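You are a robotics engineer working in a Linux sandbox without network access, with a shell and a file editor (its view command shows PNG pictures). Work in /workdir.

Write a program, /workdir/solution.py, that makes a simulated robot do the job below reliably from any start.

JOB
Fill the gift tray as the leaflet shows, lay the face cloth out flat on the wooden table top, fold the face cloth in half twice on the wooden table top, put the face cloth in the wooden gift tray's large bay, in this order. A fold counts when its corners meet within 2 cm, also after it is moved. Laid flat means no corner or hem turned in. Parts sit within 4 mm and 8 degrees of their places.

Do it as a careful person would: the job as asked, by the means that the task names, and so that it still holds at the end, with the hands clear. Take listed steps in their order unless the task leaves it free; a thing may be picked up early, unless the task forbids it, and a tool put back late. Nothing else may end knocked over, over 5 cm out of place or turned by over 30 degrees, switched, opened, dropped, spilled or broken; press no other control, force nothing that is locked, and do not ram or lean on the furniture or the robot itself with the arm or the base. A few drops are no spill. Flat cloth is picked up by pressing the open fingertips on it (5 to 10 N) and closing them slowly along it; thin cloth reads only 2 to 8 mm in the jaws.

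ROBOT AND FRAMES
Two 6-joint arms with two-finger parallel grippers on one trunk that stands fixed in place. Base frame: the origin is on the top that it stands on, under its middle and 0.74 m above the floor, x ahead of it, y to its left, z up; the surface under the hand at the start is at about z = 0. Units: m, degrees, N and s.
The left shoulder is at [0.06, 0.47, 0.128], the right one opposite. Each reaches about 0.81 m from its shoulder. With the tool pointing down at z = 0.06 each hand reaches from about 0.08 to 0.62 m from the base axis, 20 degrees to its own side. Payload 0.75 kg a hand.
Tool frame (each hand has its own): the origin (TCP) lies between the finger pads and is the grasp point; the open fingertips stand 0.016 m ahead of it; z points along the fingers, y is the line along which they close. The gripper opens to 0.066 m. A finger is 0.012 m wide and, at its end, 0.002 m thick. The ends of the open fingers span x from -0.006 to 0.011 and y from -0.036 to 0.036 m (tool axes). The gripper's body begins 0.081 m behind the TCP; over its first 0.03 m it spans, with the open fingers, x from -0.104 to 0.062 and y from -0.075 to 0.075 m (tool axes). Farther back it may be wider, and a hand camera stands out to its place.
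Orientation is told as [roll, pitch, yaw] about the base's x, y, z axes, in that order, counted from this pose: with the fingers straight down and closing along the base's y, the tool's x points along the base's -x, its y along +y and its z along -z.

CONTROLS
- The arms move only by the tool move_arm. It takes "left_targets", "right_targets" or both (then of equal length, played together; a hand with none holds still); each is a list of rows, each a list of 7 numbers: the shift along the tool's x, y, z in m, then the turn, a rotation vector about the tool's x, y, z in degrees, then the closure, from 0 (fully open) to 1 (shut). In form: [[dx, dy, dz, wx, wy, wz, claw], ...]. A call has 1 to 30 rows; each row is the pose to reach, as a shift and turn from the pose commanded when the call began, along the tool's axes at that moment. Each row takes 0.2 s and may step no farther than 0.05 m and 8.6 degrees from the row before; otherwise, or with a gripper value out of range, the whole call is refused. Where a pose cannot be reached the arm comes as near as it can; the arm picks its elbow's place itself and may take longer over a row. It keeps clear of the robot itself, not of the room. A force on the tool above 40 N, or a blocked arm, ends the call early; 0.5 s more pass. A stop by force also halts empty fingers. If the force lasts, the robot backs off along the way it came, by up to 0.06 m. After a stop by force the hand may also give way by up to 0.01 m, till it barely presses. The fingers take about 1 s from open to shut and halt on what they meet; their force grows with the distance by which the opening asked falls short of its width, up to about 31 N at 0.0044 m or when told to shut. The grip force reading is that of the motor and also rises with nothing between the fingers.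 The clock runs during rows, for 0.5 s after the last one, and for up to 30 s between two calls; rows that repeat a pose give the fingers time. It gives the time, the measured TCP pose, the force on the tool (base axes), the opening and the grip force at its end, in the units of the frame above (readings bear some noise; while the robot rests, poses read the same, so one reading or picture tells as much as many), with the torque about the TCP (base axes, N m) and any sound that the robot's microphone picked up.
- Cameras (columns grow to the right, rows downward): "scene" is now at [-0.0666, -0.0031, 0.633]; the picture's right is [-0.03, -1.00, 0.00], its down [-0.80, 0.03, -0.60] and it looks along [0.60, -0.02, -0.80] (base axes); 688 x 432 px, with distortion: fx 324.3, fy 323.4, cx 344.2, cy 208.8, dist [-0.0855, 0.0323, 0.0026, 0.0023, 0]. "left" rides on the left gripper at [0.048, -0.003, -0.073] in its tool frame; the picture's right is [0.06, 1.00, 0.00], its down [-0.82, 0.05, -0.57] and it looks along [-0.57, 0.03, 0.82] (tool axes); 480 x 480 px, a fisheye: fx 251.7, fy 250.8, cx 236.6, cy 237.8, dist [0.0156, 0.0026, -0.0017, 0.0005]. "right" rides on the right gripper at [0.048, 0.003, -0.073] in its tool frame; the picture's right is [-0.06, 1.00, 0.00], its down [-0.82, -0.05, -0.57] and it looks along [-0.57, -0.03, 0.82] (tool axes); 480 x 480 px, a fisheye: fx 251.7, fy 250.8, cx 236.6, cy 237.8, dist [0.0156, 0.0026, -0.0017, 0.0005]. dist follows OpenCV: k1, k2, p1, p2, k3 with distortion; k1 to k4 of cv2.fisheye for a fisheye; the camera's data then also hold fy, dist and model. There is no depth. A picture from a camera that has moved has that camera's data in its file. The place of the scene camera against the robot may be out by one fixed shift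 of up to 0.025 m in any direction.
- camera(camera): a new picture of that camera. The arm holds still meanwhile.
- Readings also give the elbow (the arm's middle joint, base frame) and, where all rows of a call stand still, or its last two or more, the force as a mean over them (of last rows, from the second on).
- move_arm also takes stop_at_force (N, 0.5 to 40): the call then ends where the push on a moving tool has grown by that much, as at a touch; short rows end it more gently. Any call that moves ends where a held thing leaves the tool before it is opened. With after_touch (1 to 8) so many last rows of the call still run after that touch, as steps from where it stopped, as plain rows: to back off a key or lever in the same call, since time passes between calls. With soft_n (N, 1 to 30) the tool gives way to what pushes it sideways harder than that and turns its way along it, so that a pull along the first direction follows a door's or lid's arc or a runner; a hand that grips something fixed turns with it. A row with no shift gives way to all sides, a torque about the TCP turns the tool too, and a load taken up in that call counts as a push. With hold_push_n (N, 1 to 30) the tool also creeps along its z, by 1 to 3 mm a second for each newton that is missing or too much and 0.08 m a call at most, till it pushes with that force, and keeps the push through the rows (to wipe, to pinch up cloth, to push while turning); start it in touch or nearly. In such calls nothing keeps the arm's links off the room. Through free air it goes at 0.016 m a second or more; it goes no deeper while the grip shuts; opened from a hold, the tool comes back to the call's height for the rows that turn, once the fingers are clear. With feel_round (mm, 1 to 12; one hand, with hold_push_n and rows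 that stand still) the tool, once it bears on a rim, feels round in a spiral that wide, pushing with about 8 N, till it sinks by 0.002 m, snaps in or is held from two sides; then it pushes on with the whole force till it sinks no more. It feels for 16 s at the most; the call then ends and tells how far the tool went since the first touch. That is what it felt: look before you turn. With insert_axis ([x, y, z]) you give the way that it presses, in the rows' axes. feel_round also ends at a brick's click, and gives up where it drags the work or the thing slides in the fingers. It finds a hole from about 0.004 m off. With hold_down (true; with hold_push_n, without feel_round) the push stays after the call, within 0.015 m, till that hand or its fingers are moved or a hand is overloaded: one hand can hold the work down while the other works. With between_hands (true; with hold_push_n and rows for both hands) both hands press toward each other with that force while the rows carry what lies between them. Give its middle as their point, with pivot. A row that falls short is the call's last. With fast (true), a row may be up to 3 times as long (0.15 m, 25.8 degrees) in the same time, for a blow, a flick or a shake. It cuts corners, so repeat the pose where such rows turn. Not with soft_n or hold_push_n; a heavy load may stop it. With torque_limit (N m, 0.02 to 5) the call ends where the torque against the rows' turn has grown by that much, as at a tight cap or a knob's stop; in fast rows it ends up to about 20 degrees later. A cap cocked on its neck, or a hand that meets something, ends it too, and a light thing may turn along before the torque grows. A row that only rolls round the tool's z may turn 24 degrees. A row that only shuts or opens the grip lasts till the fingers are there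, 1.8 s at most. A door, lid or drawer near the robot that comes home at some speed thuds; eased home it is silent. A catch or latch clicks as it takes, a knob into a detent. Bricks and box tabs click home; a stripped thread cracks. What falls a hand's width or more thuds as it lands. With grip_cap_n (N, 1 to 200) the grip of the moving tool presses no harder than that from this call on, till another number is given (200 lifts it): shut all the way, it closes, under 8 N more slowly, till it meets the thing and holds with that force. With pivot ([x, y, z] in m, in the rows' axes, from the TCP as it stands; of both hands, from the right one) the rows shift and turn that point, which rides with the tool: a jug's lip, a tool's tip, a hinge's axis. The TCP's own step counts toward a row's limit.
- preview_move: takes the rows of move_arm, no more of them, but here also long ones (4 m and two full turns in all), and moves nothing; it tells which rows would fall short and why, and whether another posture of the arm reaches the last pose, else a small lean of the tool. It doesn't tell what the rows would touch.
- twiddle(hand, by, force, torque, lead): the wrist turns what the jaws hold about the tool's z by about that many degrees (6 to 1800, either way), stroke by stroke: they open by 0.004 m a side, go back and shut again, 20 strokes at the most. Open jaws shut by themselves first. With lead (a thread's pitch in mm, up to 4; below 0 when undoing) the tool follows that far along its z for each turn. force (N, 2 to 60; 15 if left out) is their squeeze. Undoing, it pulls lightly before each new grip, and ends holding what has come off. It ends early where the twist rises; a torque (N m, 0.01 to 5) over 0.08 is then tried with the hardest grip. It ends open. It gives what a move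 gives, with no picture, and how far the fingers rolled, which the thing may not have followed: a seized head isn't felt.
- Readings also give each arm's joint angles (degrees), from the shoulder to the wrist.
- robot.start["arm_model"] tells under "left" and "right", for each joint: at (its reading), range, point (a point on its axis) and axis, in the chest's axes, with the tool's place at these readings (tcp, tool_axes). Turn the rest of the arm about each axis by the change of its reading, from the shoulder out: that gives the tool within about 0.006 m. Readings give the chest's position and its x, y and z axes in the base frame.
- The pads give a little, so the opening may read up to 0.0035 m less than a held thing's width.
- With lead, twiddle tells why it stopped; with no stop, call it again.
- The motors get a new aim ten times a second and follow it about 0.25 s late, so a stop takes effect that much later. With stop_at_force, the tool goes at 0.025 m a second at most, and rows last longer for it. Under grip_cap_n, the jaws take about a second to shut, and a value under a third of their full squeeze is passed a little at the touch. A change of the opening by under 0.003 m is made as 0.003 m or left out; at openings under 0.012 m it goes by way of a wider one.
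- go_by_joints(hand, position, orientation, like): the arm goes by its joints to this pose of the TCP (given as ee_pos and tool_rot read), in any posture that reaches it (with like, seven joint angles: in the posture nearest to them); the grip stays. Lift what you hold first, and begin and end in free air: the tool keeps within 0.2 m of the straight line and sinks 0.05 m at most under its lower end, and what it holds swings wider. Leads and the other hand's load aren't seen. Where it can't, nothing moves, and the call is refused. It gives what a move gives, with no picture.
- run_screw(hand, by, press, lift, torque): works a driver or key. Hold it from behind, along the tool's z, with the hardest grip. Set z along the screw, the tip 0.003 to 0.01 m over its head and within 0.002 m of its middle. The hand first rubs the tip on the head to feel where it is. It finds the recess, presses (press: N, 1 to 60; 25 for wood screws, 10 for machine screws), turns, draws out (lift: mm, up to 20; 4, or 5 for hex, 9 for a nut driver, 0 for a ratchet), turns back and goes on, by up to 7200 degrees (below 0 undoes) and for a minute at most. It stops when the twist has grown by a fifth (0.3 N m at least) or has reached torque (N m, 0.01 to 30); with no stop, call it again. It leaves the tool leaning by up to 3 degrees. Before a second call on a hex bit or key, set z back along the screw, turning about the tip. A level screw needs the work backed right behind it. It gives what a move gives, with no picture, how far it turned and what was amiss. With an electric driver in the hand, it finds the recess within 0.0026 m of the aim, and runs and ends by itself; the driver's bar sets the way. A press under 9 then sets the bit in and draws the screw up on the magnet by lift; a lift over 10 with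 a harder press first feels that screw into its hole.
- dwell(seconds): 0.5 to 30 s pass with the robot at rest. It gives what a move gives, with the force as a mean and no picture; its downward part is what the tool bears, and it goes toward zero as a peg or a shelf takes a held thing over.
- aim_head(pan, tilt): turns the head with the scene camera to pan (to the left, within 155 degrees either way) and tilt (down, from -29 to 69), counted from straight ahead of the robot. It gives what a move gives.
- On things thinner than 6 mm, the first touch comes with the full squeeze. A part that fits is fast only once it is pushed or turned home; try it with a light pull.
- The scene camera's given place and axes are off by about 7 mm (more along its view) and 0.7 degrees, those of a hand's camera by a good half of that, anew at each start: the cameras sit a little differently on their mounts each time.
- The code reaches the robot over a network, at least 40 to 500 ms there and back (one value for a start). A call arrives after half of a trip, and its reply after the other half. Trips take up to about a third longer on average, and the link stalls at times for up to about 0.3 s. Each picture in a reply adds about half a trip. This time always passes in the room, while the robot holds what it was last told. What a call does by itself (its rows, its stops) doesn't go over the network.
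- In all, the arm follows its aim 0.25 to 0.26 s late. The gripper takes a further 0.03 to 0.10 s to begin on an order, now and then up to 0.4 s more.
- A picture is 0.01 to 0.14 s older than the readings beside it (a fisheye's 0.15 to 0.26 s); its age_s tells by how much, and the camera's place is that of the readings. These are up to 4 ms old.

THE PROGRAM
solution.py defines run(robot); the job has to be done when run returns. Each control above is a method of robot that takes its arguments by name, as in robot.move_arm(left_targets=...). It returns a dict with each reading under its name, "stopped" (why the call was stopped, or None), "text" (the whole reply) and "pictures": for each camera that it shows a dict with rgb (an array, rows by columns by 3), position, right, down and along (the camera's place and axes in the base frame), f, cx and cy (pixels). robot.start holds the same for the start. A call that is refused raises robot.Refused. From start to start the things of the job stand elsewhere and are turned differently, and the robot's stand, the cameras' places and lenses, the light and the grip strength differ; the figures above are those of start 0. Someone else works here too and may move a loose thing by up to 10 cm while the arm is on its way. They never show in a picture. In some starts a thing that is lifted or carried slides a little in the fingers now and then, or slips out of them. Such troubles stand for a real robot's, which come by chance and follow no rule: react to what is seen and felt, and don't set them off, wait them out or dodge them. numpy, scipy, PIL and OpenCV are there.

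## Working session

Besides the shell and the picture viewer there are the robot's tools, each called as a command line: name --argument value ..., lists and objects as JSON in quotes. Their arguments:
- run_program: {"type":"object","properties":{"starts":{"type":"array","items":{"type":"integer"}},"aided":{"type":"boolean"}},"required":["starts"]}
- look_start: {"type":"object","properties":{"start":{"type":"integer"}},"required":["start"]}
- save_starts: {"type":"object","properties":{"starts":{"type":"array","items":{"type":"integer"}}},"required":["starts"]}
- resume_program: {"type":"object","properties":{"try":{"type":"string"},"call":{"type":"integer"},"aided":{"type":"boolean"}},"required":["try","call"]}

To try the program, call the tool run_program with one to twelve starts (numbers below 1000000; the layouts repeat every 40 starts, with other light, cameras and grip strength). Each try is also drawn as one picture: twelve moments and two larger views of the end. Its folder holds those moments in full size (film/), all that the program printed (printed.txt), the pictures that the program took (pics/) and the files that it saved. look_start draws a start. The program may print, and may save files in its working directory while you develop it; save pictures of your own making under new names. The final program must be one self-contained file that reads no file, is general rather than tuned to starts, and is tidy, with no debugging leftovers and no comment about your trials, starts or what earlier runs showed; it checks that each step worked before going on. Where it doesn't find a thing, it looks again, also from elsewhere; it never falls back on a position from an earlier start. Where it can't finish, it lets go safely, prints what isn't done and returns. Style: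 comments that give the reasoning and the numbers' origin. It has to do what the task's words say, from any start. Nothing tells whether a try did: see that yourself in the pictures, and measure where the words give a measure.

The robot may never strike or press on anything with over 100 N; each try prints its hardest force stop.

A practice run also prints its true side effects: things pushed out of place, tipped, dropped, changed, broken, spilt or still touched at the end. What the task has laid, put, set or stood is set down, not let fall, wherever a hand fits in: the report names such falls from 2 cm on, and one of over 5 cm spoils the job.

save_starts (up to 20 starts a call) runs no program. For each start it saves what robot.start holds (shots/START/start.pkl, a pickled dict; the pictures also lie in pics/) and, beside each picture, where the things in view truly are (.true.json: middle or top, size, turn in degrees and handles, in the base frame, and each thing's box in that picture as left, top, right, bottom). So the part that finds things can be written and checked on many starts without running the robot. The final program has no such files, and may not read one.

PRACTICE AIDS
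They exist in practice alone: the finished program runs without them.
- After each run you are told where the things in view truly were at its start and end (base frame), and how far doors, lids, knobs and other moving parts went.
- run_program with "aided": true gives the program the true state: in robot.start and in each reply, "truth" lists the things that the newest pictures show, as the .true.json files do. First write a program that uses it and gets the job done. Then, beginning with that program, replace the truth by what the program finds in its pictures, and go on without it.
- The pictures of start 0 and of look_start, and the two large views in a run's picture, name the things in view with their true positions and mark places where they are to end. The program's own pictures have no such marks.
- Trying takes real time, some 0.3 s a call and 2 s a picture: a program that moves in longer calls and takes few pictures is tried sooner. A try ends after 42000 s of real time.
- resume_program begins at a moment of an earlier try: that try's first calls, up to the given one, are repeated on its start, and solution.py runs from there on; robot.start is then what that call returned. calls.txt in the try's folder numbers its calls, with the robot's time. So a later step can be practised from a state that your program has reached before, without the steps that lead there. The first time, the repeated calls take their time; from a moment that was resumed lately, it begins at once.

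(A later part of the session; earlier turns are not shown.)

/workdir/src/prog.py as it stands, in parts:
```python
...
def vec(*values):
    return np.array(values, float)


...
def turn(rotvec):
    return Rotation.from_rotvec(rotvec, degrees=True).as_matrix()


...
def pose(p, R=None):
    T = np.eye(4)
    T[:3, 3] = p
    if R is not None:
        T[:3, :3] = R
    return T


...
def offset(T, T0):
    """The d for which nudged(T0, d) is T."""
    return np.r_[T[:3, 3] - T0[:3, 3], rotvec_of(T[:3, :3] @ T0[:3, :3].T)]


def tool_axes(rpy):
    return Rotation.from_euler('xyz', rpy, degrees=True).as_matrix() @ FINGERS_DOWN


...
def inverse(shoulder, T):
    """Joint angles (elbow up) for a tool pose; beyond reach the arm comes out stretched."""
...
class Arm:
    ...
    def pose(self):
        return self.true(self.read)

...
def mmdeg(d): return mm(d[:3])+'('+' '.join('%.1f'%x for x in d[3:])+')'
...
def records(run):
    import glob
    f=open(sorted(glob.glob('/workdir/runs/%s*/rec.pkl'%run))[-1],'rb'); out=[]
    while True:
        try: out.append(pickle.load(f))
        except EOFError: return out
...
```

```bash
cd /workdir; for s in 0 33 36; do echo == $s; sed -n '/CHECKPOINT cal/,$p' runs/030_start$s/log.txt | cut -c1-220; done
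```

```text
== 0
 31  43.1 CHECKPOINT cal
 32  48.9    l 2 aim [200.0 620.0 240.0] err [1.7 -0.4 0.2](-0.2 -0.3 -0.0) w 0.0659 
 32  48.9    r 2 aim [220.0 -500.0 260.0] err [0.9 0.1 -0.1](-0.2 -0.1 -0.1) w 0.0659 
 33  48.9   see over area 0.0525 c3[4.4 -0.9] | true [[454, -430, 8], [617, -527, 24], [384, -352, 8], [354, -215, 3]] 0.63
 33  48.9 flatten 1 0 0.0525
 34  52.6    r 11 aim [384.5 -243.6 86.0] err [0.5 3.7 1.5](-0.5 -0.3 -0.1) w 0.0394 
 36  53.8   see right area 0.0098 c3[1.1 -1.2] | true [[454, -430, 8], [617, -527, 24], [384, -352, 8], [354, -215, 3]] 0.63
 36  53.8 corner right [355.1 -216.2] from guess [-3.3 -0.3] 87 0.4
 37  55.2    r 2 aim [381.4 -243.7 36.0] err [1.3 -0.7 -3.7](-0.3 0.2 0.1) w 0.0394 
 38  56.1    r 1 aim [381.4 -243.7 36.0] err [0.4 -1.0 -4.2](-0.3 0.3 -0.2) w 0.0394 
 39  57.0    r 1 aim [381.4 -243.7 36.0] err [-1.2 -0.7 -2.5](-0.1 0.5 0.2) w 0.0394 
 40  57.8    r 1 aim [381.4 -243.7 36.0] err [-1.3 -1.5 0.2](-0.3 0.2 0.0) w 0.0394 
 41  58.7    r 1 aim [381.4 -243.7 36.0] err [-0.7 0.1 0.1](-0.0 -0.1 0.0) w 0.0394 
 42  60.8    r 8 aim [383.6 -241.1 22.2] err [2.3 2.6 18.2](0.7 -0.4 -0.0) w 0.0394 stopped in row 7 (right hand): the force on the tool changed by as much as was asked; the commanded pose now lies on the row's line, as 
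 42  60.8 landed right [2.4 2.8] [6.3]
 43  68.5    r 5 aim [387.2 -239.2 22.1] err [3.6 1.9 -0.1](0.4 -0.9 -0.0) w 0.0000 
 43  68.5 pinched right w 0.0000 [3.8 2.0 6.1]
 43  68.5 TROUBLE the face cloth is not in the fingers
== 33
 31  46.1 CHECKPOINT cal
 32  52.7    l 3 aim [200.0 620.0 240.0] err [0.5 1.3 0.1](-0.8 0.1 1.6) w 0.0660 
 32  52.7    r 3 aim [220.0 -500.0 260.0] err [1.4 -0.4 0.3](0.2 -0.0 -0.1) w 0.0660 
 33  52.7   see over area 0.0529 c3[2.8 -2.0] | true [[414, -529, 8], [600, -563, 24], [320, -480, 8], [244, -362, 3]] 0.62
 33  52.7 flatten 1 0 0.0529
 34  55.2    r 7 aim [280.8 -380.9 86.0] err [2.6 5.5 3.9](-0.5 -0.8 0.7) w 0.0406 
 36  56.5   see right area 0.0093 c3[1.0 -0.3] | true [[414, -529, 8], [600, -563, 24], [320, -480, 8], [244, -362, 3]] 0.62
 36  56.5 corner right [245.0 -362.3] from guess [-1.8 1.7] 88 0.3
 37  58.1    r 2 aim [279.1 -379.1 36.0] err [0.1 1.9 0.6](0.2 -0.1 0.5) w 0.0406 
 38  59.0    r 1 aim [279.1 -379.1 36.0] err [-0.2 0.1 -2.0](-0.1 0.3 0.0) w 0.0406 
 39  60.0    r 1 aim [279.1 -379.1 36.0] err [-0.4 -1.1 -1.6](-0.2 0.1 0.0) w 0.0406 
 40  61.0    r 1 aim [279.1 -379.1 36.0] err [-1.1 0.2 -0.1](-0.1 0.0 0.1) w 0.0406 
 41  63.0    r 8 aim [278.3 -378.3 22.2] err [-0.8 0.7 18.2](0.2 0.3 -0.1) w 0.0397 stopped in row 6 (right hand): the force on the tool changed by as much as was asked; the commanded pose now lies on the row's line, as 
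 41  63.0 landed right [-0.9 0.8] [6.2]
 42  66.5    r 5 aim [281.3 -377.1 21.9] err [3.1 1.3 -0.2](0.4 -0.8 -0.2) w 0.0071 stopped in row 4 (right hand): the held thing left the tool; the commanded pose is now the measured one
 42  66.5 pinched right w 0.0071 [3.3 1.4 5.9]
 43  70.4    r 16 aim [272.6 38.5 22.0] err [0.5 -5.1 -0.8](-1.1 -1.1 0.1) w 0.0040 
 44  71.8    r 1 aim [272.6 38.5 22.0] err [2.8 3.0 -0.8](0.3 -0.3 -0.5) w 0.0453 
 45  73.2    r 3 aim [272.6 38.5 82.0] err [-3.4 -2.1 -19.7](-1.8 0.8 0.1) w 0.0459 
 46  77.2    l 16 aim [200.0 620.0 240.0] err [0.5 1.6 0.2](-0.2 0.6 0.1) w 0.0660 
 46  77.2    r 16 aim [220.0 -500.0 260.0] err [-3.5 -0.7 7.9](0.1 -2.0 -0.0) w 0.0459 
 47  77.2   see over area 0.0585 c3[1.8 -2.1] c0[1.3 -1.4] | true [[145, -195, 3], [403, -304, 23], [241, -61, 9], [248, 70, 7]] 0.67
 47  77.2 flatten 2 1 0.0585
 48  82.3    l 17 aim [270.2 35.9 86.0] err [22.3 -7.0 14.3](-1.9 -1.8 -0.7) w 0.0391 
 48  82.3    r 17 aim [181.4 -181.7 86.0] err [0.5 7.0 5.4](0.3 -1.2 0.3) w 0.0400 
 50  83.5   see left area 0.0115 c3[-0.6 -2.6] | true [[145, -195, 3], [403, -304, 23], [241, -61, 9], [248, 70, 7]] 0.67
 50  83.5 corner left [247.4 67.4] from guess [-2.3 -0.5] 93 1.5
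 51  83.5   see right area 0.0085 c0[-0.3 -0.3] | true [[145, -195, 3], [403, -304, 23], [241, -61, 9], [248, 70, 7]] 0.67
 51  83.5 corner right [144.7 -195.3] from guess [-1.7 1.1] 77 0.7
 52  85.6    l 2 aim [268.4 35.7 36.0] err [0.4 -1.9 1.3](0.0 -0.4 -0.7) w 0.0391 
 52  85.6    r 2 aim [179.8 -180.9 36.0] err [-0.6 0.2 0.2](-0.3 0.2 -0.1) w 0.0400 
 53  86.5    l 1 aim [268.4 35.7 36.0] err [0.4 -2.7 0.4](-0.4 -0.3 -0.1) w 0.0391 
 54  87.5    l 1 aim [268.4 35.7 36.0] err [0.4 -1.7 0.2](-0.2 0.0 0.1) w 0.0391 
 55  88.4    l 1 aim [268.4 35.7 36.0] err [1.8 -0.9 0.2](-0.1 0.1 0.2) w 0.0391 
 56  89.3    l 1 aim [268.4 35.7 36.0] err [2.5 -1.0 0.4](-0.1 -0.3 0.3) w 0.0391 
 57  92.0    l 8 aim [269.0 31.1 21.1] err [0.6 -4.6 17.1](-1.1 -0.5 -0.0) w 0.0391 stopped in row 7 (left hand): the force on the tool changed by as much as was asked; the commanded pose now lies on the row's line, as f
 57  92.0 landed left [0.7 -4.9] [5.0]
 58  94.0    r 8 aim [180.4 -178.6 21.9] err [0.6 2.3 17.9](0.5 -0.2 -0.1) w 0.0400 stopped in row 6 (right hand): the force on the tool changed by as much as was asked; the commanded pose now lies on the row's line, as 
 58  94.0 landed right [0.6 2.4] [5.9]
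 59 102.0    l 5 aim [274.5 21.3 20.7] err [5.5 -9.8 -0.4](-2.9 -1.4 -0.0) w 0.0000 
 59 102.0    r 5 aim [182.9 -175.1 21.6] err [2.5 3.5 -0.3](1.0 -0.4 -0.0) w 0.0056 
 59 102.0 pinched left w 0.0000 [5.9 -10.6 4.6]
 59 102.0 pinched right w 0.0056 [2.6 3.8 5.5]
 59 102.0 TROUBLE the face cloth is not in the fingers
== 36
 31  48.2 CHECKPOINT cal
 32  54.5    l 2 aim [200.0 620.0 240.0] err [1.3 0.8 0.8](-0.3 -0.3 -0.1) w 0.0660 
 32  54.5    r 2 aim [220.0 -500.0 260.0] err [1.4 -0.3 0.6](0.1 -0.1 0.0) w 0.0660 
 33  54.5   see over area 0.0532 c3[-3.9 -0.8] | true [[415, -400, 8], [537, -544, 24], [374, -302, 8], [391, -163, 3]] 0.62
 33  54.5 flatten 1 0 0.0532
 34  58.9    r 13 aim [402.9 -198.4 86.0] err [-3.0 12.3 2.6](-0.1 -1.1 0.5) w 0.0390 
 36  60.2   see right area 0.0085 c3[-1.0 1.2] | true [[415, -400, 8], [537, -544, 24], [374, -302, 8], [391, -163, 3]] 0.62
 36  60.2 corner right [390.0 -161.8] from guess [2.8 2.0] 88 0.3
 37  61.9    r 2 aim [405.6 -196.5 36.0] err [-0.5 1.3 -2.4](-0.3 0.3 0.1) w 0.0390 
 38  62.9    r 1 aim [405.6 -196.5 36.0] err [-1.2 0.9 -4.2](-0.3 0.4 0.1) w 0.0390 
 39  63.9    r 1 aim [405.6 -196.5 36.0] err [-1.8 -0.6 -5.6](-0.4 0.5 0.2) w 0.0390 
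 40  65.1    r 1 aim [405.6 -196.5 36.0] err [0.1 -1.0 1.5](0.2 -0.1 -0.0) w 0.0390 
 41  66.2    r 1 aim [405.6 -196.5 36.0] err [0.4 -1.5 1.7](-0.1 -0.3 0.1) w 0.0390 
 42  68.5    r 8 aim [407.4 -194.6 21.5] err [1.8 1.9 17.5](0.4 -0.4 -0.2) w 0.0390 stopped in row 6 (right hand): the force on the tool changed by as much as was asked; the commanded pose now lies on the row's line, as 
 42  68.5 landed right [1.9 2.0] [5.5]
 43  76.1    r 5 aim [411.5 -191.9 21.5] err [4.1 2.7 0.0](0.8 -1.2 -0.0) w 0.0000 
 43  76.1 pinched right w 0.0000 [4.4 2.9 5.5]
 43  76.1 TROUBLE the face cloth is not in the fingers
```

```bash
cd /workdir; python3 - <<'E'
import sys; sys.path.insert(0,'src')
from prog import *
for run,idx in (('030_start0',(41,42,43)),('030_start33',(41,42,57,58,59)),('030_start36',(42,43))):
    R=records(run)
    for i in idx:
        n,k,r=R[i]; 
        print(run,i,n,{a:(np.round(np.array(b)[[0,-1]],4).tolist() if 'targets' in a else b) for a,b in k.items()})
        for h in ('left','right'):
            if h+'_targets' in k: print('    ',r['time'],h,r[h+'_ee_pos'],r[h+'_tool_rot'],'F',r[h+'_force'],r[h+'_grip_width'],r[h+'_finger_force'])
        print('    ',r['stopped'],[l for l in r['text'].split('\n') if not l.startswith(('time','left_','right_','chest','head'))])
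E
grep -E "^(touch|pinch)" -A1 runs/009_start0/log.txt | cut -c1-260 | head -24;  grep -E "^(touch|pinch)" -A1 runs/016_start0/log.txt | cut -c1-260 | head
```

```text
030_start0 41 move_arm {'right_targets': [[0.0013, 0.0014, 0.0046, 0.1783, 0.4561, -0.0832, 0.3939], [0.0013, 0.0014, 0.0046, 0.1783, 0.4561, -0.0832, 0.3939]]}
     58.7 right [0.3801, -0.2424, 0.0327] [-0.2, -1.8, -44.3] F [-4.6, -3.3, -1.8] 0.0394 0.1
     None ["right joints allow a turn about the tool's z of: [90.0, -250.0]"]
030_start0 42 move_arm {'right_targets': [[-0.0015, -0.0012, 0.0058, 0.2799, 0.1236, 0.1918, 0.3939], [-0.0002, -0.0044, 0.0355, 0.6894, 0.2477, 0.1128, 0.3939]], 'stop_at_force': 5}
     60.8 right [0.3828, -0.2397, 0.0188] [0.5, -1.5, -44.3] F [-0.3, -0.6, 3.4] 0.0394 0.1
     stopped in row 7 (right hand): the force on the tool changed by as much as was asked; the commanded pose now lies on the row's line, as far along as the tool got ["right joints allow a turn about the tool's z of: [90.0, -250.0]", "stopped in row 7 (right hand): the force on the tool changed by as much as was asked; the commanded pose now lies on the row's line, as far along as the tool got"]
030_start0 43 move_arm {'right_targets': [[-0.0003, 0.0018, -0.0009, -0.337, -0.0546, 0.0032, 0.5152], [-0.0003, 0.0018, -0.0009, -0.337, -0.0546, 0.0032, 1.0]], 'hold_push_n': 7, 'grip_cap_n': 14}
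     68.5 right [0.3863, -0.2377, 0.0187] [1.4, -1.8, -44.3] F [-3.8, -3.3, 10.1] 0.0 4.5
     None ["right joints allow a turn about the tool's z of: [90.0, -250.0]"]
030_start33 41 move_arm {'right_targets': [[0.0024, -0.0031, 0.0102, 0.681, 0.8284, -0.0876, 0.3939], [0.0042, -0.0023, 0.0379, 0.5213, 1.0043, -0.3079, 0.3939]], 'stop_at_force': 5}
     63.0 right [0.2783, -0.3797, 0.0196] [-0.8, -0.9, -24.3] F [0.6, -0.1, 0.1] 0.0397 0.2
     stopped in row 6 (right hand): the force on the tool changed by as much as was asked; the commanded pose now lies on the row's line, as far along as the tool got ["right joints allow a turn about the tool's z of: [120.0, -220.0]", "stopped in row 6 (right hand): the force on the tool changed by as much as was asked; the commanded pose now lies on the row's line, as far along as the tool got"]
030_start33 42 move_arm {'right_targets': [[-0.0005, 0.0006, -0.0, -0.1692, -0.1438, 0.0, 0.5152], [-0.0005, 0.0006, -0.0, -0.1692, -0.1438, 0.0, 1.0]], 'hold_push_n': 7, 'grip_cap_n': 14}
     66.5 right [0.2813, -0.3783, 0.0194] [-0.1, -1.4, -24.5] F [-2.3, -1.0, 3.6] 0.0071 3.2
     stopped in row 4 (right hand): the held thing left the tool; the commanded pose is now the measured one ["right joints allow a turn about the tool's z of: [120.0, -220.0]", 'stopped in row 4 (right hand): the held thing left the tool; the commanded pose is now the measured one']
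030_start33 57 move_arm {'left_targets': [[0.0009, -0.0029, 0.0067, 0.4367, 0.3751, 0.2587, 0.3939], [0.003, -0.004, 0.038, 0.461, 0.8488, 0.3746, 0.3939]], 'stop_at_force': 5}
     92.0 left [0.2688, 0.0288, 0.0207] [1.2, -1.5, -61.8] F [-2.1, 3.4, 0.5] 0.0391 0.3
     stopped in row 7 (left hand): the force on the tool changed by as much as was asked; the commanded pose now lies on the row's line, as far along as the tool got ["left joints allow a turn about the tool's z of: [180.0, -170.0]", "stopped in row 7 (left hand): the force on the tool changed by as much as was asked; the commanded pose now lies on the row's line, as far along as the tool got"]
030_start33 58 move_arm {'right_targets': [[-0.0003, -0.0007, 0.005, -0.006, -0.2781, -0.2248, 0.3939], [0.0004, -0.0002, 0.0326, -0.0854, -0.201, -0.3413, 0.3939]], 'stop_at_force': 5}
     94.0 right [0.1818, -0.179, 0.0199] [-0.6, -1.7, 24.1] F [0.5, 3.4, 0.7] 0.04 0.0
     stopped in row 6 (right hand): the force on the tool changed by as much as was asked; the commanded pose now lies on the row's line, as far along as the tool got ["right joints allow a turn about the tool's z of: [130.0, -220.0]", "stopped in row 6 (right hand): the force on the tool changed by as much as was asked; the commanded pose now lies on the row's line, as far along as the tool got"]
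030_start33 59 move_arm {'left_targets': [[-0.0066, -0.0005, 0.0002, 0.1454, -1.8706, -0.1124, 0.5152], [-0.0066, -0.0005, 0.0002, 0.1454, -1.8706, -0.1124, 1.0]], 'right_targets': [[-0.0018, 0.0024, -0.0, -0.6037, -0.5971, 0.1461, 0.5152], [-0.0018, 0.0024, -0.0, -0.6037, -0.5971, 0.1461, 1.0]], 'hold_push_n': 7, 'grip_cap_n': 14}
     102.0 left [0.2741, 0.0189, 0.0204] [1.0, -4.7, -61.9] F [-0.2, 1.5, 10.6] 0.0 4.9
     102.0 right [0.1841, -0.1754, 0.0196] [0.2, -2.5, 24.1] F [0.6, 0.8, 9.9] 0.0056 12.7
     None ["left joints allow a turn about the tool's z of: [180.0, -170.0]", "right joints allow a turn about the tool's z of: [130.0, -220.0]"]
030_start36 42 move_arm {'right_targets': [[0.0026, 0.0001, 0.0068, 0.035, 0.4655, 0.159, 0.3939], [0.0027, -0.003, 0.0368, 0.4832, 0.3742, 0.0656, 0.3939]], 'stop_at_force': 5}
     68.5 right [0.4092, -0.1973, 0.0193] [0.4, -0.5, -69.5] F [-0.1, 0.5, 2.0] 0.039 0.2
     stopped in row 6 (right hand): the force on the tool changed by as much as was asked; the commanded pose now lies on the row's line, as far along as the tool got ["right joints allow a turn about the tool's z of: [60.0, -280.0]", "stopped in row 6 (right hand): the force on the tool changed by as much as was asked; the commanded pose now lies on the row's line, as far along as the tool got"]
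030_start36 43 move_arm {'right_targets': [[0.0004, 0.0013, -0.0001, -0.3692, 0.1233, 0.0005, 0.5152], [0.0004, 0.0013, -0.0001, -0.3692, 0.1233, 0.0005, 1.0]], 'hold_push_n': 7, 'grip_cap_n': 14}
     76.1 right [0.4133, -0.1946, 0.0193] [1.8, -0.2, -69.5] F [-2.1, -0.9, 9.0] 0.0 21.8
     None ["right joints allow a turn about the tool's z of: [60.0, -280.0]"]
touch      t=7.6 w=8 r cmd [ 0.3727 -0.2415 -0.011 ] p [ 0.3771 -0.2422  0.0188] [0.7, -0.6, -49.7] F [-1.9, -1.6, 1.6] w 0.0458 0.3 stopped in row 8 (right hand): the force on the tool changed by as much as was asked; the commanded pose now lies on the row's 
pinch      t=10.2 w=17 r cmd [ 0.3727 -0.2415  0.0188] p [ 0.3808 -0.2393  0.0185] [1.9, -0.7, -49.6] F [1.3, 0.6, 9.3] w 0.0048 7.4 
drag       t=13.7 w=30 r cmd [0.27  0.05  0.022] p [0.2736 0.0463 0.0196] [0.4, -1.1, -49.5] F [-5.4, -11.7, 1.8] w 0.0045 6.1 
--
touch      t=26.4 w=48 l cmd [ 0.2754  0.0537 -0.0113] p [0.2817 0.0543 0.0184] [0.6, -0.6, -59.7] F [-0.1, 0.5, 2.3] w 0.0454 0.1 stopped in row 8 (left hand): the force on the tool changed by as much as was asked; the commanded pose now lies on the row's lin
touch      t=28.8 w=55 r cmd [ 0.213  -0.1786 -0.0099] p [ 0.2232 -0.1747  0.0184] [0.2, -2.0, 30.0] F [1.2, 1.8, 2.1] w 0.0461 0.0 stopped in row 8 (right hand): the force on the tool changed by as much as was asked; the commanded pose now lies on the row's l
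pinch      t=32.0 w=71 l cmd [0.2754 0.0537 0.0184] p [0.2849 0.0501 0.0177] [0.6, -2.1, -59.5] F [0.4, -2.2, 9.6] w 0.0054 7.8 
pinch      t=32.0 w=71 r cmd [ 0.213  -0.1786  0.0184] p [ 0.2251 -0.1719  0.0177] [0.6, -2.7, 29.9] F [-0.6, 0.0, 10.0] w 0.0051 8.8 
lift       t=36.0 w=91 l cmd [0.44  0.108 0.32 ] p [0.4328 0.1045 0.3183] [-0.4, -40.4, -45.8] F [-4.4, 1.1, -4.1] w 0.0051 6.7 
--
touch      t=54.7 w=131 l cmd [ 0.4408  0.0979 -0.0035] p [0.4402 0.1007 0.0173] [-0.6, 0.7, -89.9] F [-1.2, 2.1, 0.3] w 0.039 0.0 stopped in row 8 (left hand): the force on the tool changed by as much as was asked; the commanded pose now lies on the row's lin
touch      t=57.3 w=142 r cmd [ 0.4389 -0.1608 -0.0065] p [ 0.4379 -0.1632  0.0175] [0.1, 0.1, 89.7] F [1.6, 0.8, 3.1] w 0.0397 0.5 stopped in row 8 (right hand): the force on the tool changed by as much as was asked; the commanded pose now lies on the row's l
pinch      t=66.8 w=179 l cmd [0.4408 0.0979 0.0173] p [0.439  0.0957 0.0172] [-0.1, -0.1, -90.1] F [-3.3, 2.8, 10.4] w 0.0086 4.3 
pinch      t=66.8 w=179 r cmd [ 0.4389 -0.1608  0.0175] p [ 0.4383 -0.1581  0.0172] [-0.5, -0.7, 89.8] F [0.2, 0.9, 9.7] w 0.0051 8.9 
  CLOTH pinched [[0.169, -0.173, 0.003], [0.439, -0.175, 0.005], [0.44, 0.114, 0.005], [0.171, 0.128, 0.005]] 0.017 0.96
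--
touch      t=87.3 w=218 l cmd [ 0.1844  0.1065 -0.0065] p [0.1851 0.1061 0.0185] [0.0, -0.1, -89.3] F [0.8, -3.3, 3.2] w 0.04 0.0 stopped in row 8 (left hand): the force on the tool changed by as much as was asked; the commanded pose now lies on the row's line
touch      t=90.0 w=227 r cmd [ 0.183  -0.152  -0.0062] p [ 0.1849 -0.1512  0.0179] [-0.4, -0.2, 89.7] F [0.5, 1.3, 1.9] w 0.0397 0.0 stopped in row 8 (right hand): the force on the tool changed by as much as was asked; the commanded pose now lies on the row's
pinch      t=103.2 w=276 l cmd [0.1844 0.1065 0.0185] p [0.189  0.103  0.0177] [0.4, -1.1, -88.9] F [0.9, 1.3, 9.2] w 0.0051 8.6 
pinch      t=103.2 w=276 r cmd [ 0.183  -0.152   0.0179] p [ 0.1884 -0.1488  0.0173] [-0.7, -1.1, 89.6] F [1.6, 1.3, 10.5] w 0.0054 7.5 
  CLOTH pinched [[0.184, -0.169, 0.003], [0.453, -0.179, 0.003], [0.458, 0.122, 0.003], [0.185, 0.124, 0.006]] 0.016 0.97
--
touch      t=122.8 w=311 l cmd [ 0.4373  0.0998 -0.0037] p [0.4371 0.1009 0.0171] [-0.4, 0.2, -89.9] F [1.2, -1.6, 3.3] w 0.039 0.1 stopped in row 8 (left hand): the force on the tool changed by as much as was asked; the commanded pose now lies on the row's li
touch      t=125.4 w=321 r cmd [ 0.4323 -0.1545 -0.0034] p [ 0.4325 -0.1578  0.0172] [0.2, 0.3, 90.0] F [0.3, 1.1, 2.9] w 0.039 0.2 stopped in row 8 (right hand): the force on the tool changed by as much as was asked; the commanded pose now lies on the row's l
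touch      t=55.1 w=6 l cmd [ 0.4405  0.0989 -0.0036] p [0.4399 0.1006 0.0175] [-0.4, 0.5, -90.1] F [-3.4, 4.0, 0.7] w 0.039 0.1 stopped in row 8 (left hand): the force on the tool changed by as much as was asked; the commanded pose now lies on the row's line,
touch      t=57.5 w=12 r cmd [ 0.438  -0.1615 -0.0046] p [ 0.4392 -0.1618  0.0174] [-0.5, -0.4, 89.8] F [0.2, 0.3, 3.4] w 0.0397 0.4 stopped in row 9 (right hand): the force on the tool changed by as much as was asked; the commanded pose now lies on the row's 
pinch      t=61.3 w=21 l cmd [0.4405 0.0989 0.0175] p [0.438  0.0971 0.0172] [-0.2, 0.0, -90.1] F [-0.8, -0.5, 9.3] w 0.0083 5.7 
pinch      t=61.3 w=21 r cmd [ 0.438  -0.1615  0.0174] p [ 0.4392 -0.1567  0.0173] [-1.1, -1.0, 89.7] F [2.5, 1.8, 9.4] w 0.0051 10.4 
  CLOTH pinched [[0.17, -0.174, 0.003], [0.44, -0.175, 0.005], [0.439, 0.115, 0.004], [0.171, 0.128, 0.005]] 0.017 0.96
--
touch      t=80.7 w=51 r cmd [ 0.242  -0.1557 -0.0053] p [ 0.244  -0.1563  0.0195] [0.2, -0.1, -0.5] F [0.9, 1.9, 2.5] w 0.049 0.0 stopped in row 8 (right hand): the force on the tool changed by as much as was asked; the commanded pose now lies on the row's li
pinch      t=84.2 w=59 r cmd [ 0.242  -0.1557  0.0195] p [ 0.2445 -0.153   0.0195] [0.9, -0.5, -0.3] F [0.0, 1.3, 10.6] w 0.0214 5.0 
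  CLOTH pinched [[0.176, -0.182, 0.003], [0.169, -0.17, 0.022], [0.17, 0.128, 0.018], [0.17, 0.117, 0.003]] 0.028 0.52
```

```bash
cd /workdir; python3 - <<'E'
import sys; sys.path.insert(0,'src')
from prog import *
for run,idx,h in (('030_start33',(47,48,49,50,52),'left'),('030_start33',(34,35,43,44,45,46,48,49),'right'),('030_start36',(34,35,37),'right')):
    R=records(run)
    for i in idx:
        n,k,r=R[i]
        if h+'_ee_pos' in r: print(run,i,n,r['time'],r[h+'_ee_pos'],r[h+'_tool_rot'],r[h+'_joint angles'],len(k.get(h+'_targets',[])))
E
```

```text
030_start33 48 move_arm 82.3 [0.2925, 0.0266, 0.0999] [2.1, -2.8, -63.2] [63.1, 29.0, 0.0, 73.1, -2.1, 75.2, 0.4] 17
030_start33 49 dwell 83.5 [0.2925, 0.0266, 0.0999] [2.1, -2.8, -63.2] [63.1, 29.0, 0.0, 73.1, -2.1, 75.2, 0.4] 0
030_start33 52 move_arm 85.6 [0.2687, 0.0315, 0.0369] [1.7, -0.5, -62.4] [65.3, 31.5, 0.0, 81.2, -1.9, 66.9, 3.5] 2
030_start33 34 move_arm 55.2 [0.2841, -0.3778, 0.0872] [-1.1, -2.5, -24.1] [24.5, -15.5, 0.0, 134.7, -2.9, 60.0, 50.0] 7
030_start33 35 dwell 56.5 [0.2841, -0.3777, 0.0862] [-1.1, -2.5, -24.1] [24.5, -15.4, 0.0, 134.8, -2.9, 59.8, 50.0] 0
030_start33 43 move_arm 70.4 [0.2738, 0.0344, 0.0207] [0.6, -3.7, -25.4] [68.4, 45.7, 0.0, 58.9, -3.8, 75.1, 94.7] 16
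030_start33 44 move_arm 71.8 [0.276, 0.0424, 0.0206] [1.5, -2.3, -26.0] [68.0, 46.9, 0.0, 56.6, -2.4, 75.3, 94.5] 1
030_start33 45 move_arm 73.2 [0.27, 0.0371, 0.0616] [-0.9, -2.3, -25.7] [68.3, 45.2, 0.0, 51.8, -2.2, 84.1, 94.3] 3
030_start33 46 move_arm 77.2 [0.2146, -0.5044, 0.2642] [-2.0, -1.8, 0.1] [-10.5, -38.9, 0.0, 116.5, -1.7, 100.3, -10.9] 16
030_start33 48 move_arm 82.3 [0.1842, -0.1754, 0.0893] [-1.4, -2.7, 24.6] [68.9, -1.5, 0.0, 119.5, -3.3, 61.2, 45.9] 17
030_start33 49 dwell 83.5 [0.1841, -0.1754, 0.0891] [-1.4, -2.7, 24.6] [68.9, -1.5, 0.0, 119.5, -3.3, 61.2, 45.8] 0
030_start36 34 move_arm 58.9 [0.4022, -0.1888, 0.0864] [0.9, -1.3, -68.8] [40.1, 20.2, 0.0, 89.9, -1.6, 69.4, 109.4] 13
030_start36 35 dwell 60.2 [0.4022, -0.1888, 0.0864] [0.9, -1.3, -68.8] [40.1, 20.2, 0.0, 89.9, -1.6, 69.4, 109.4] 0
030_start36 37 move_arm 61.9 [0.407, -0.1979, 0.0314] [-0.5, -0.9, -69.3] [38.4, 24.9, 0.0, 93.7, -0.7, 62.1, 108.0] 2
```

```bash
cd /workdir; sed -n '1,/CHECKPOINT cal/p' runs/030_start33/log.txt | cut -c1-200; python3 - <<'E'
import sys; sys.path.insert(0,'src')
from prog import *
R=records('030_start33')
print(R[48][2]['text'])
# replay the commanded pose chain for the left arm, assuming rows are in the commanded axes
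for h in ('left','right'):
    st=R[0][2]; C=pose(st[h+'_ee_pos'],tool_axes(st[h+'_tool_rot'])); sh=vec(0.06, 0.47 if h == 'left' else -0.47, 0.128)
    for i,(n,k,r) in enumerate(R):
        if h+'_targets' in k:
            row=np.array(k[h+'_targets'][-1]); C=C@pose(row[:3],turn(row[3:6])); T=pose(r[h+'_ee_pos'],tool_axes(r[h+'_tool_rot']))
            print(h,i,len(k[h+'_targets']),mmdeg(offset(C,T)),(inverse(sh,C)-inverse(sh,T)).round(1),(r['stopped'] or '')[:20])
            if r['stopped']: break
E
```

```text
  1   3.4    l 14 aim [200.0 620.0 240.0] err [-1.8 -2.1 -4.9](-1.6 -0.2 -0.1) w 0.0660 
  1   3.4    r 14 aim [220.0 -500.0 260.0] err [-2.2 0.9 -3.1](1.1 -0.3 0.1) w 0.0660 
  4   8.2    l 9 aim [299.7 301.8 200.0] err [1.0 -2.7 1.7](0.0 -0.9 0.1) w 0.0660 
  6   9.5 mount left [-4.5 5.7 -2.8] 0.98
  7  12.8    l 11 aim [319.7 361.8 170.0] err [3.7 -2.5 4.3](-0.3 -1.0 0.0) w 0.0660 
 10  17.3    l 11 aim [289.7 271.8 150.0] err [-0.3 -0.3 -0.8](-0.0 -0.3 -0.4) w 0.0660 
 13  21.6    l 10 aim [319.7 181.8 170.0] err [-0.3 -0.4 -2.9](0.5 -0.3 -0.2) w 0.0660 
 16  24.6    l 3 aim [260.0 100.0 160.0] err [-2.0 1.5 -0.9](0.2 0.2 0.1) w 0.0660 
 19  30.0    l 15 aim [200.0 620.0 240.0] err [2.6 -0.8 -1.4](-1.5 -0.2 0.8) w 0.0660 
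 20  33.7    r 15 aim [360.0 -80.0 240.0] err [-6.6 3.0 0.0](-0.7 0.0 0.4) w 0.0660 
 22  34.9 mount right [1.1 -0.5 -3.7] 0.93
 23  36.8    r 4 aim [270.0 40.0 190.0] err [-5.4 1.7 -0.9](-0.3 -0.2 0.6) w 0.0660 
 26  39.9    r 4 aim [180.0 -40.0 250.0] err [0.7 0.7 -1.1](-0.4 -0.5 -0.1) w 0.0660 
 29  44.9    r 13 aim [220.0 -500.0 260.0] err [-4.6 -1.1 -2.7](1.0 0.1 -0.3) w 0.0660 
 31  46.1 cal left [ 0.5  0.1 -0.2 -1.5  0.3 -4.1] [0.4 2.0 0.6] [-3.7 5.8 -2.4](0.2 -0.3 -0.2)
 31  46.1 cal right [-0.7  0.4 -0.4  2.2  0.2 -0.2] [-0.4 -1.3 2.9] [1.3 -0.4 -3.7](0.1 -0.1 -0.0)
 31  46.1 met 0.73/660 0.79/638 0.82/656 0.88/547 0.80/623 0.80/661 0.73/577 0.75/594 0.78/595 tray [315.9 341.4] -89.9 head [0.7 -13.5 9.9](0.1 0.3 0.3)
 31  46.1 CHECKPOINT cal
time: 82.3
left_ee_pos: [0.2925, 0.0266, 0.0999]
left_tool_rot: [2.1, -2.8, -63.2]
left_force: [1.9, -2.2, 3.5]
left_wrist_torque: [0.26, 0.1, 0.05]
left_grip_width: 0.0391
left_finger_force: 0.0
left_joint angles: [63.1, 29.0, 0.0, 73.1, -2.1, 75.2, 0.4]
left_elbow: [0.149, 0.2939, 0.3619]
right_ee_pos: [0.1842, -0.1754, 0.0893]
right_tool_rot: [-1.4, -2.7, 24.6]
right_force: [-0.8, -1.0, 1.4]
right_wrist_torque: [0.17, -0.03, -0.04]
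right_grip_width: 0.04
right_finger_force: 0.0
right_joint angles: [68.9, -1.5, 0.0, 119.5, -3.3, 61.2, 45.9]
right_elbow: [0.0789, -0.4218, 0.4301]
left joints allow a turn about the tool's z of: [170.0, -170.0]
right joints allow a turn about the tool's z of: [130.0, -220.0]
chest position: [0.0001, -0.0, 0.128]
chest axes: [[1.0, 0.0, 0.0], [0.0, 1.0, 0.0], [0.0, 0.0, 1.0]]
head pan, tilt: [8.1, 55.0]
left 1 14 [4.0 4.0 4.9](1.5 -0.1 0.0) [-1.   0.4 -1.2  1.  -0.4 -1. ] 
left 4 9 [3.4 -2.9 2.1](0.2 -0.5 -0.2) [-0.4  0.6 -1.   0.4  0.  -0.2] 
left 7 11 [-0.8 1.0 0.0](0.2 -0.3 -0.3) [-0.1 -0.3  0.3  0.3 -0.2  0.1] 
left 10 11 [2.6 -2.0 -0.0](0.4 -0.3 -0.1) [-0.2  0.7 -0.6  0.6  0.1 -0.3] 
left 13 10 [2.3 -1.3 1.2](-0.1 0.2 0.4) [ 0.3  0.5 -0.9 -0.2  0.4 -0.1] 
left 16 3 [2.1 -4.3 0.2](-0.0 0.2 0.2) [ 0.1  1.  -1.4 -0.2  0.5 -0.1] 
left 19 15 [0.8 6.1 5.3](1.9 -0.0 -0.6) [-0.2  0.1 -1.1  1.3 -0.4  0.5] 
left 32 3 [-0.6 3.7 4.0](2.4 0.1 -2.3) [-0.8 -0.7 -0.2  1.7 -0.8  1.5] 
left 46 16 [-1.1 2.1 3.8](2.6 -0.5 -2.4) [-0.8 -1.3  0.2  1.4 -1.1  1.7] 
left 48 17 [-23.6 2.9 -12.5](1.4 0.1 -2.2) [-2.5 -1.1  4.4  0.5 -1.9 -0.5] 
left 52 2 [-22.8 4.6 -14.5](1.2 0.4 -1.6) [-2.3 -0.5  3.9  0.1 -2.2 -0.9] 
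left 53 1 [-20.8 3.9 -7.2](0.5 0.2 -1.4) [-2.1 -1.3  3.7  0.  -1.9 -0.8] 
left 54 1 [-20.6 4.4 -5.1](0.5 0.1 -1.8) [-2.1 -1.5  3.7  0.2 -1.7 -0.4] 
left 55 1 [-20.5 3.4 -3.6](0.3 -0.5 -2.1) [-2.3 -1.7  3.8  0.7 -1.9 -0.5] 
left 56 1 [-22.2 1.3 -1.9](-0.1 -0.5 -2.3) [-2.5 -1.9  3.8  0.5 -2.1 -0.5] 
left 57 8 [-23.7 5.8 -24.8](1.4 0.5 -2.2) [-2.4  0.5  4.4  0.2 -3.5 -0.3] stopped in row 7 (le
right 1 14 [-0.2 -0.0 3.4](-0.9 0.2 -0.0) [ 1.1  0.1 -0.7 -0.9  0.7  0.9] 
right 20 15 [0.6 2.3 -0.7](0.1 0.1 0.2) [ 0.1  0.5 -0.6  0.1  0.1 -0.1] 
right 23 4 [3.4 -0.4 -0.1](-0.1 0.0 -0.5) [-0.3  0.4 -0.8 -0.1  0.5  0.2] 
right 26 4 [-0.1 -3.9 5.0](0.3 0.2 -0.3) [-0.2 -0.8  0.2  0.3  0.4  0. ] 
right 29 13 [3.8 -0.5 4.7](-1.2 0.2 0.0) [ 1.6  0.9 -1.4 -1.2  0.5  1.3] 
right 32 3 [3.3 -0.0 2.9](-1.4 0.0 0.1) [ 1.9  0.6 -0.9 -1.5  0.2  1.5] 
right 34 7 [-0.8 -0.8 -4.3](-0.8 0.5 0.4) [ 0.3  0.8  0.2 -0.6 -0.2  0.3] 
right 37 2 [-2.0 -2.9 -5.0](-0.9 0.7 0.0) [ 0.   0.9  0.3 -0.7 -0.2  0.5] 
right 38 1 [-1.8 -4.0 -2.9](-1.1 0.4 0.0) [ 0.   0.4  0.3 -1.2  0.1  0.7] 
right 39 1 [-1.3 -2.8 0.7](-0.8 0.0 0.0) [ 0.2 -0.3  0.2 -1.   0.5  0.8] 
right 40 1 [2.5 -0.0 2.9](-0.3 -0.4 -0.2) [ 0.1 -0.2 -0.5 -0.5  0.5  0.6] 
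right 41 8 [-1.5 -2.4 -21.4](-0.7 0.4 0.2) [ 0.   4.   1.5 -0.9 -4.8  0.6] stopped in row 6 (ri
```

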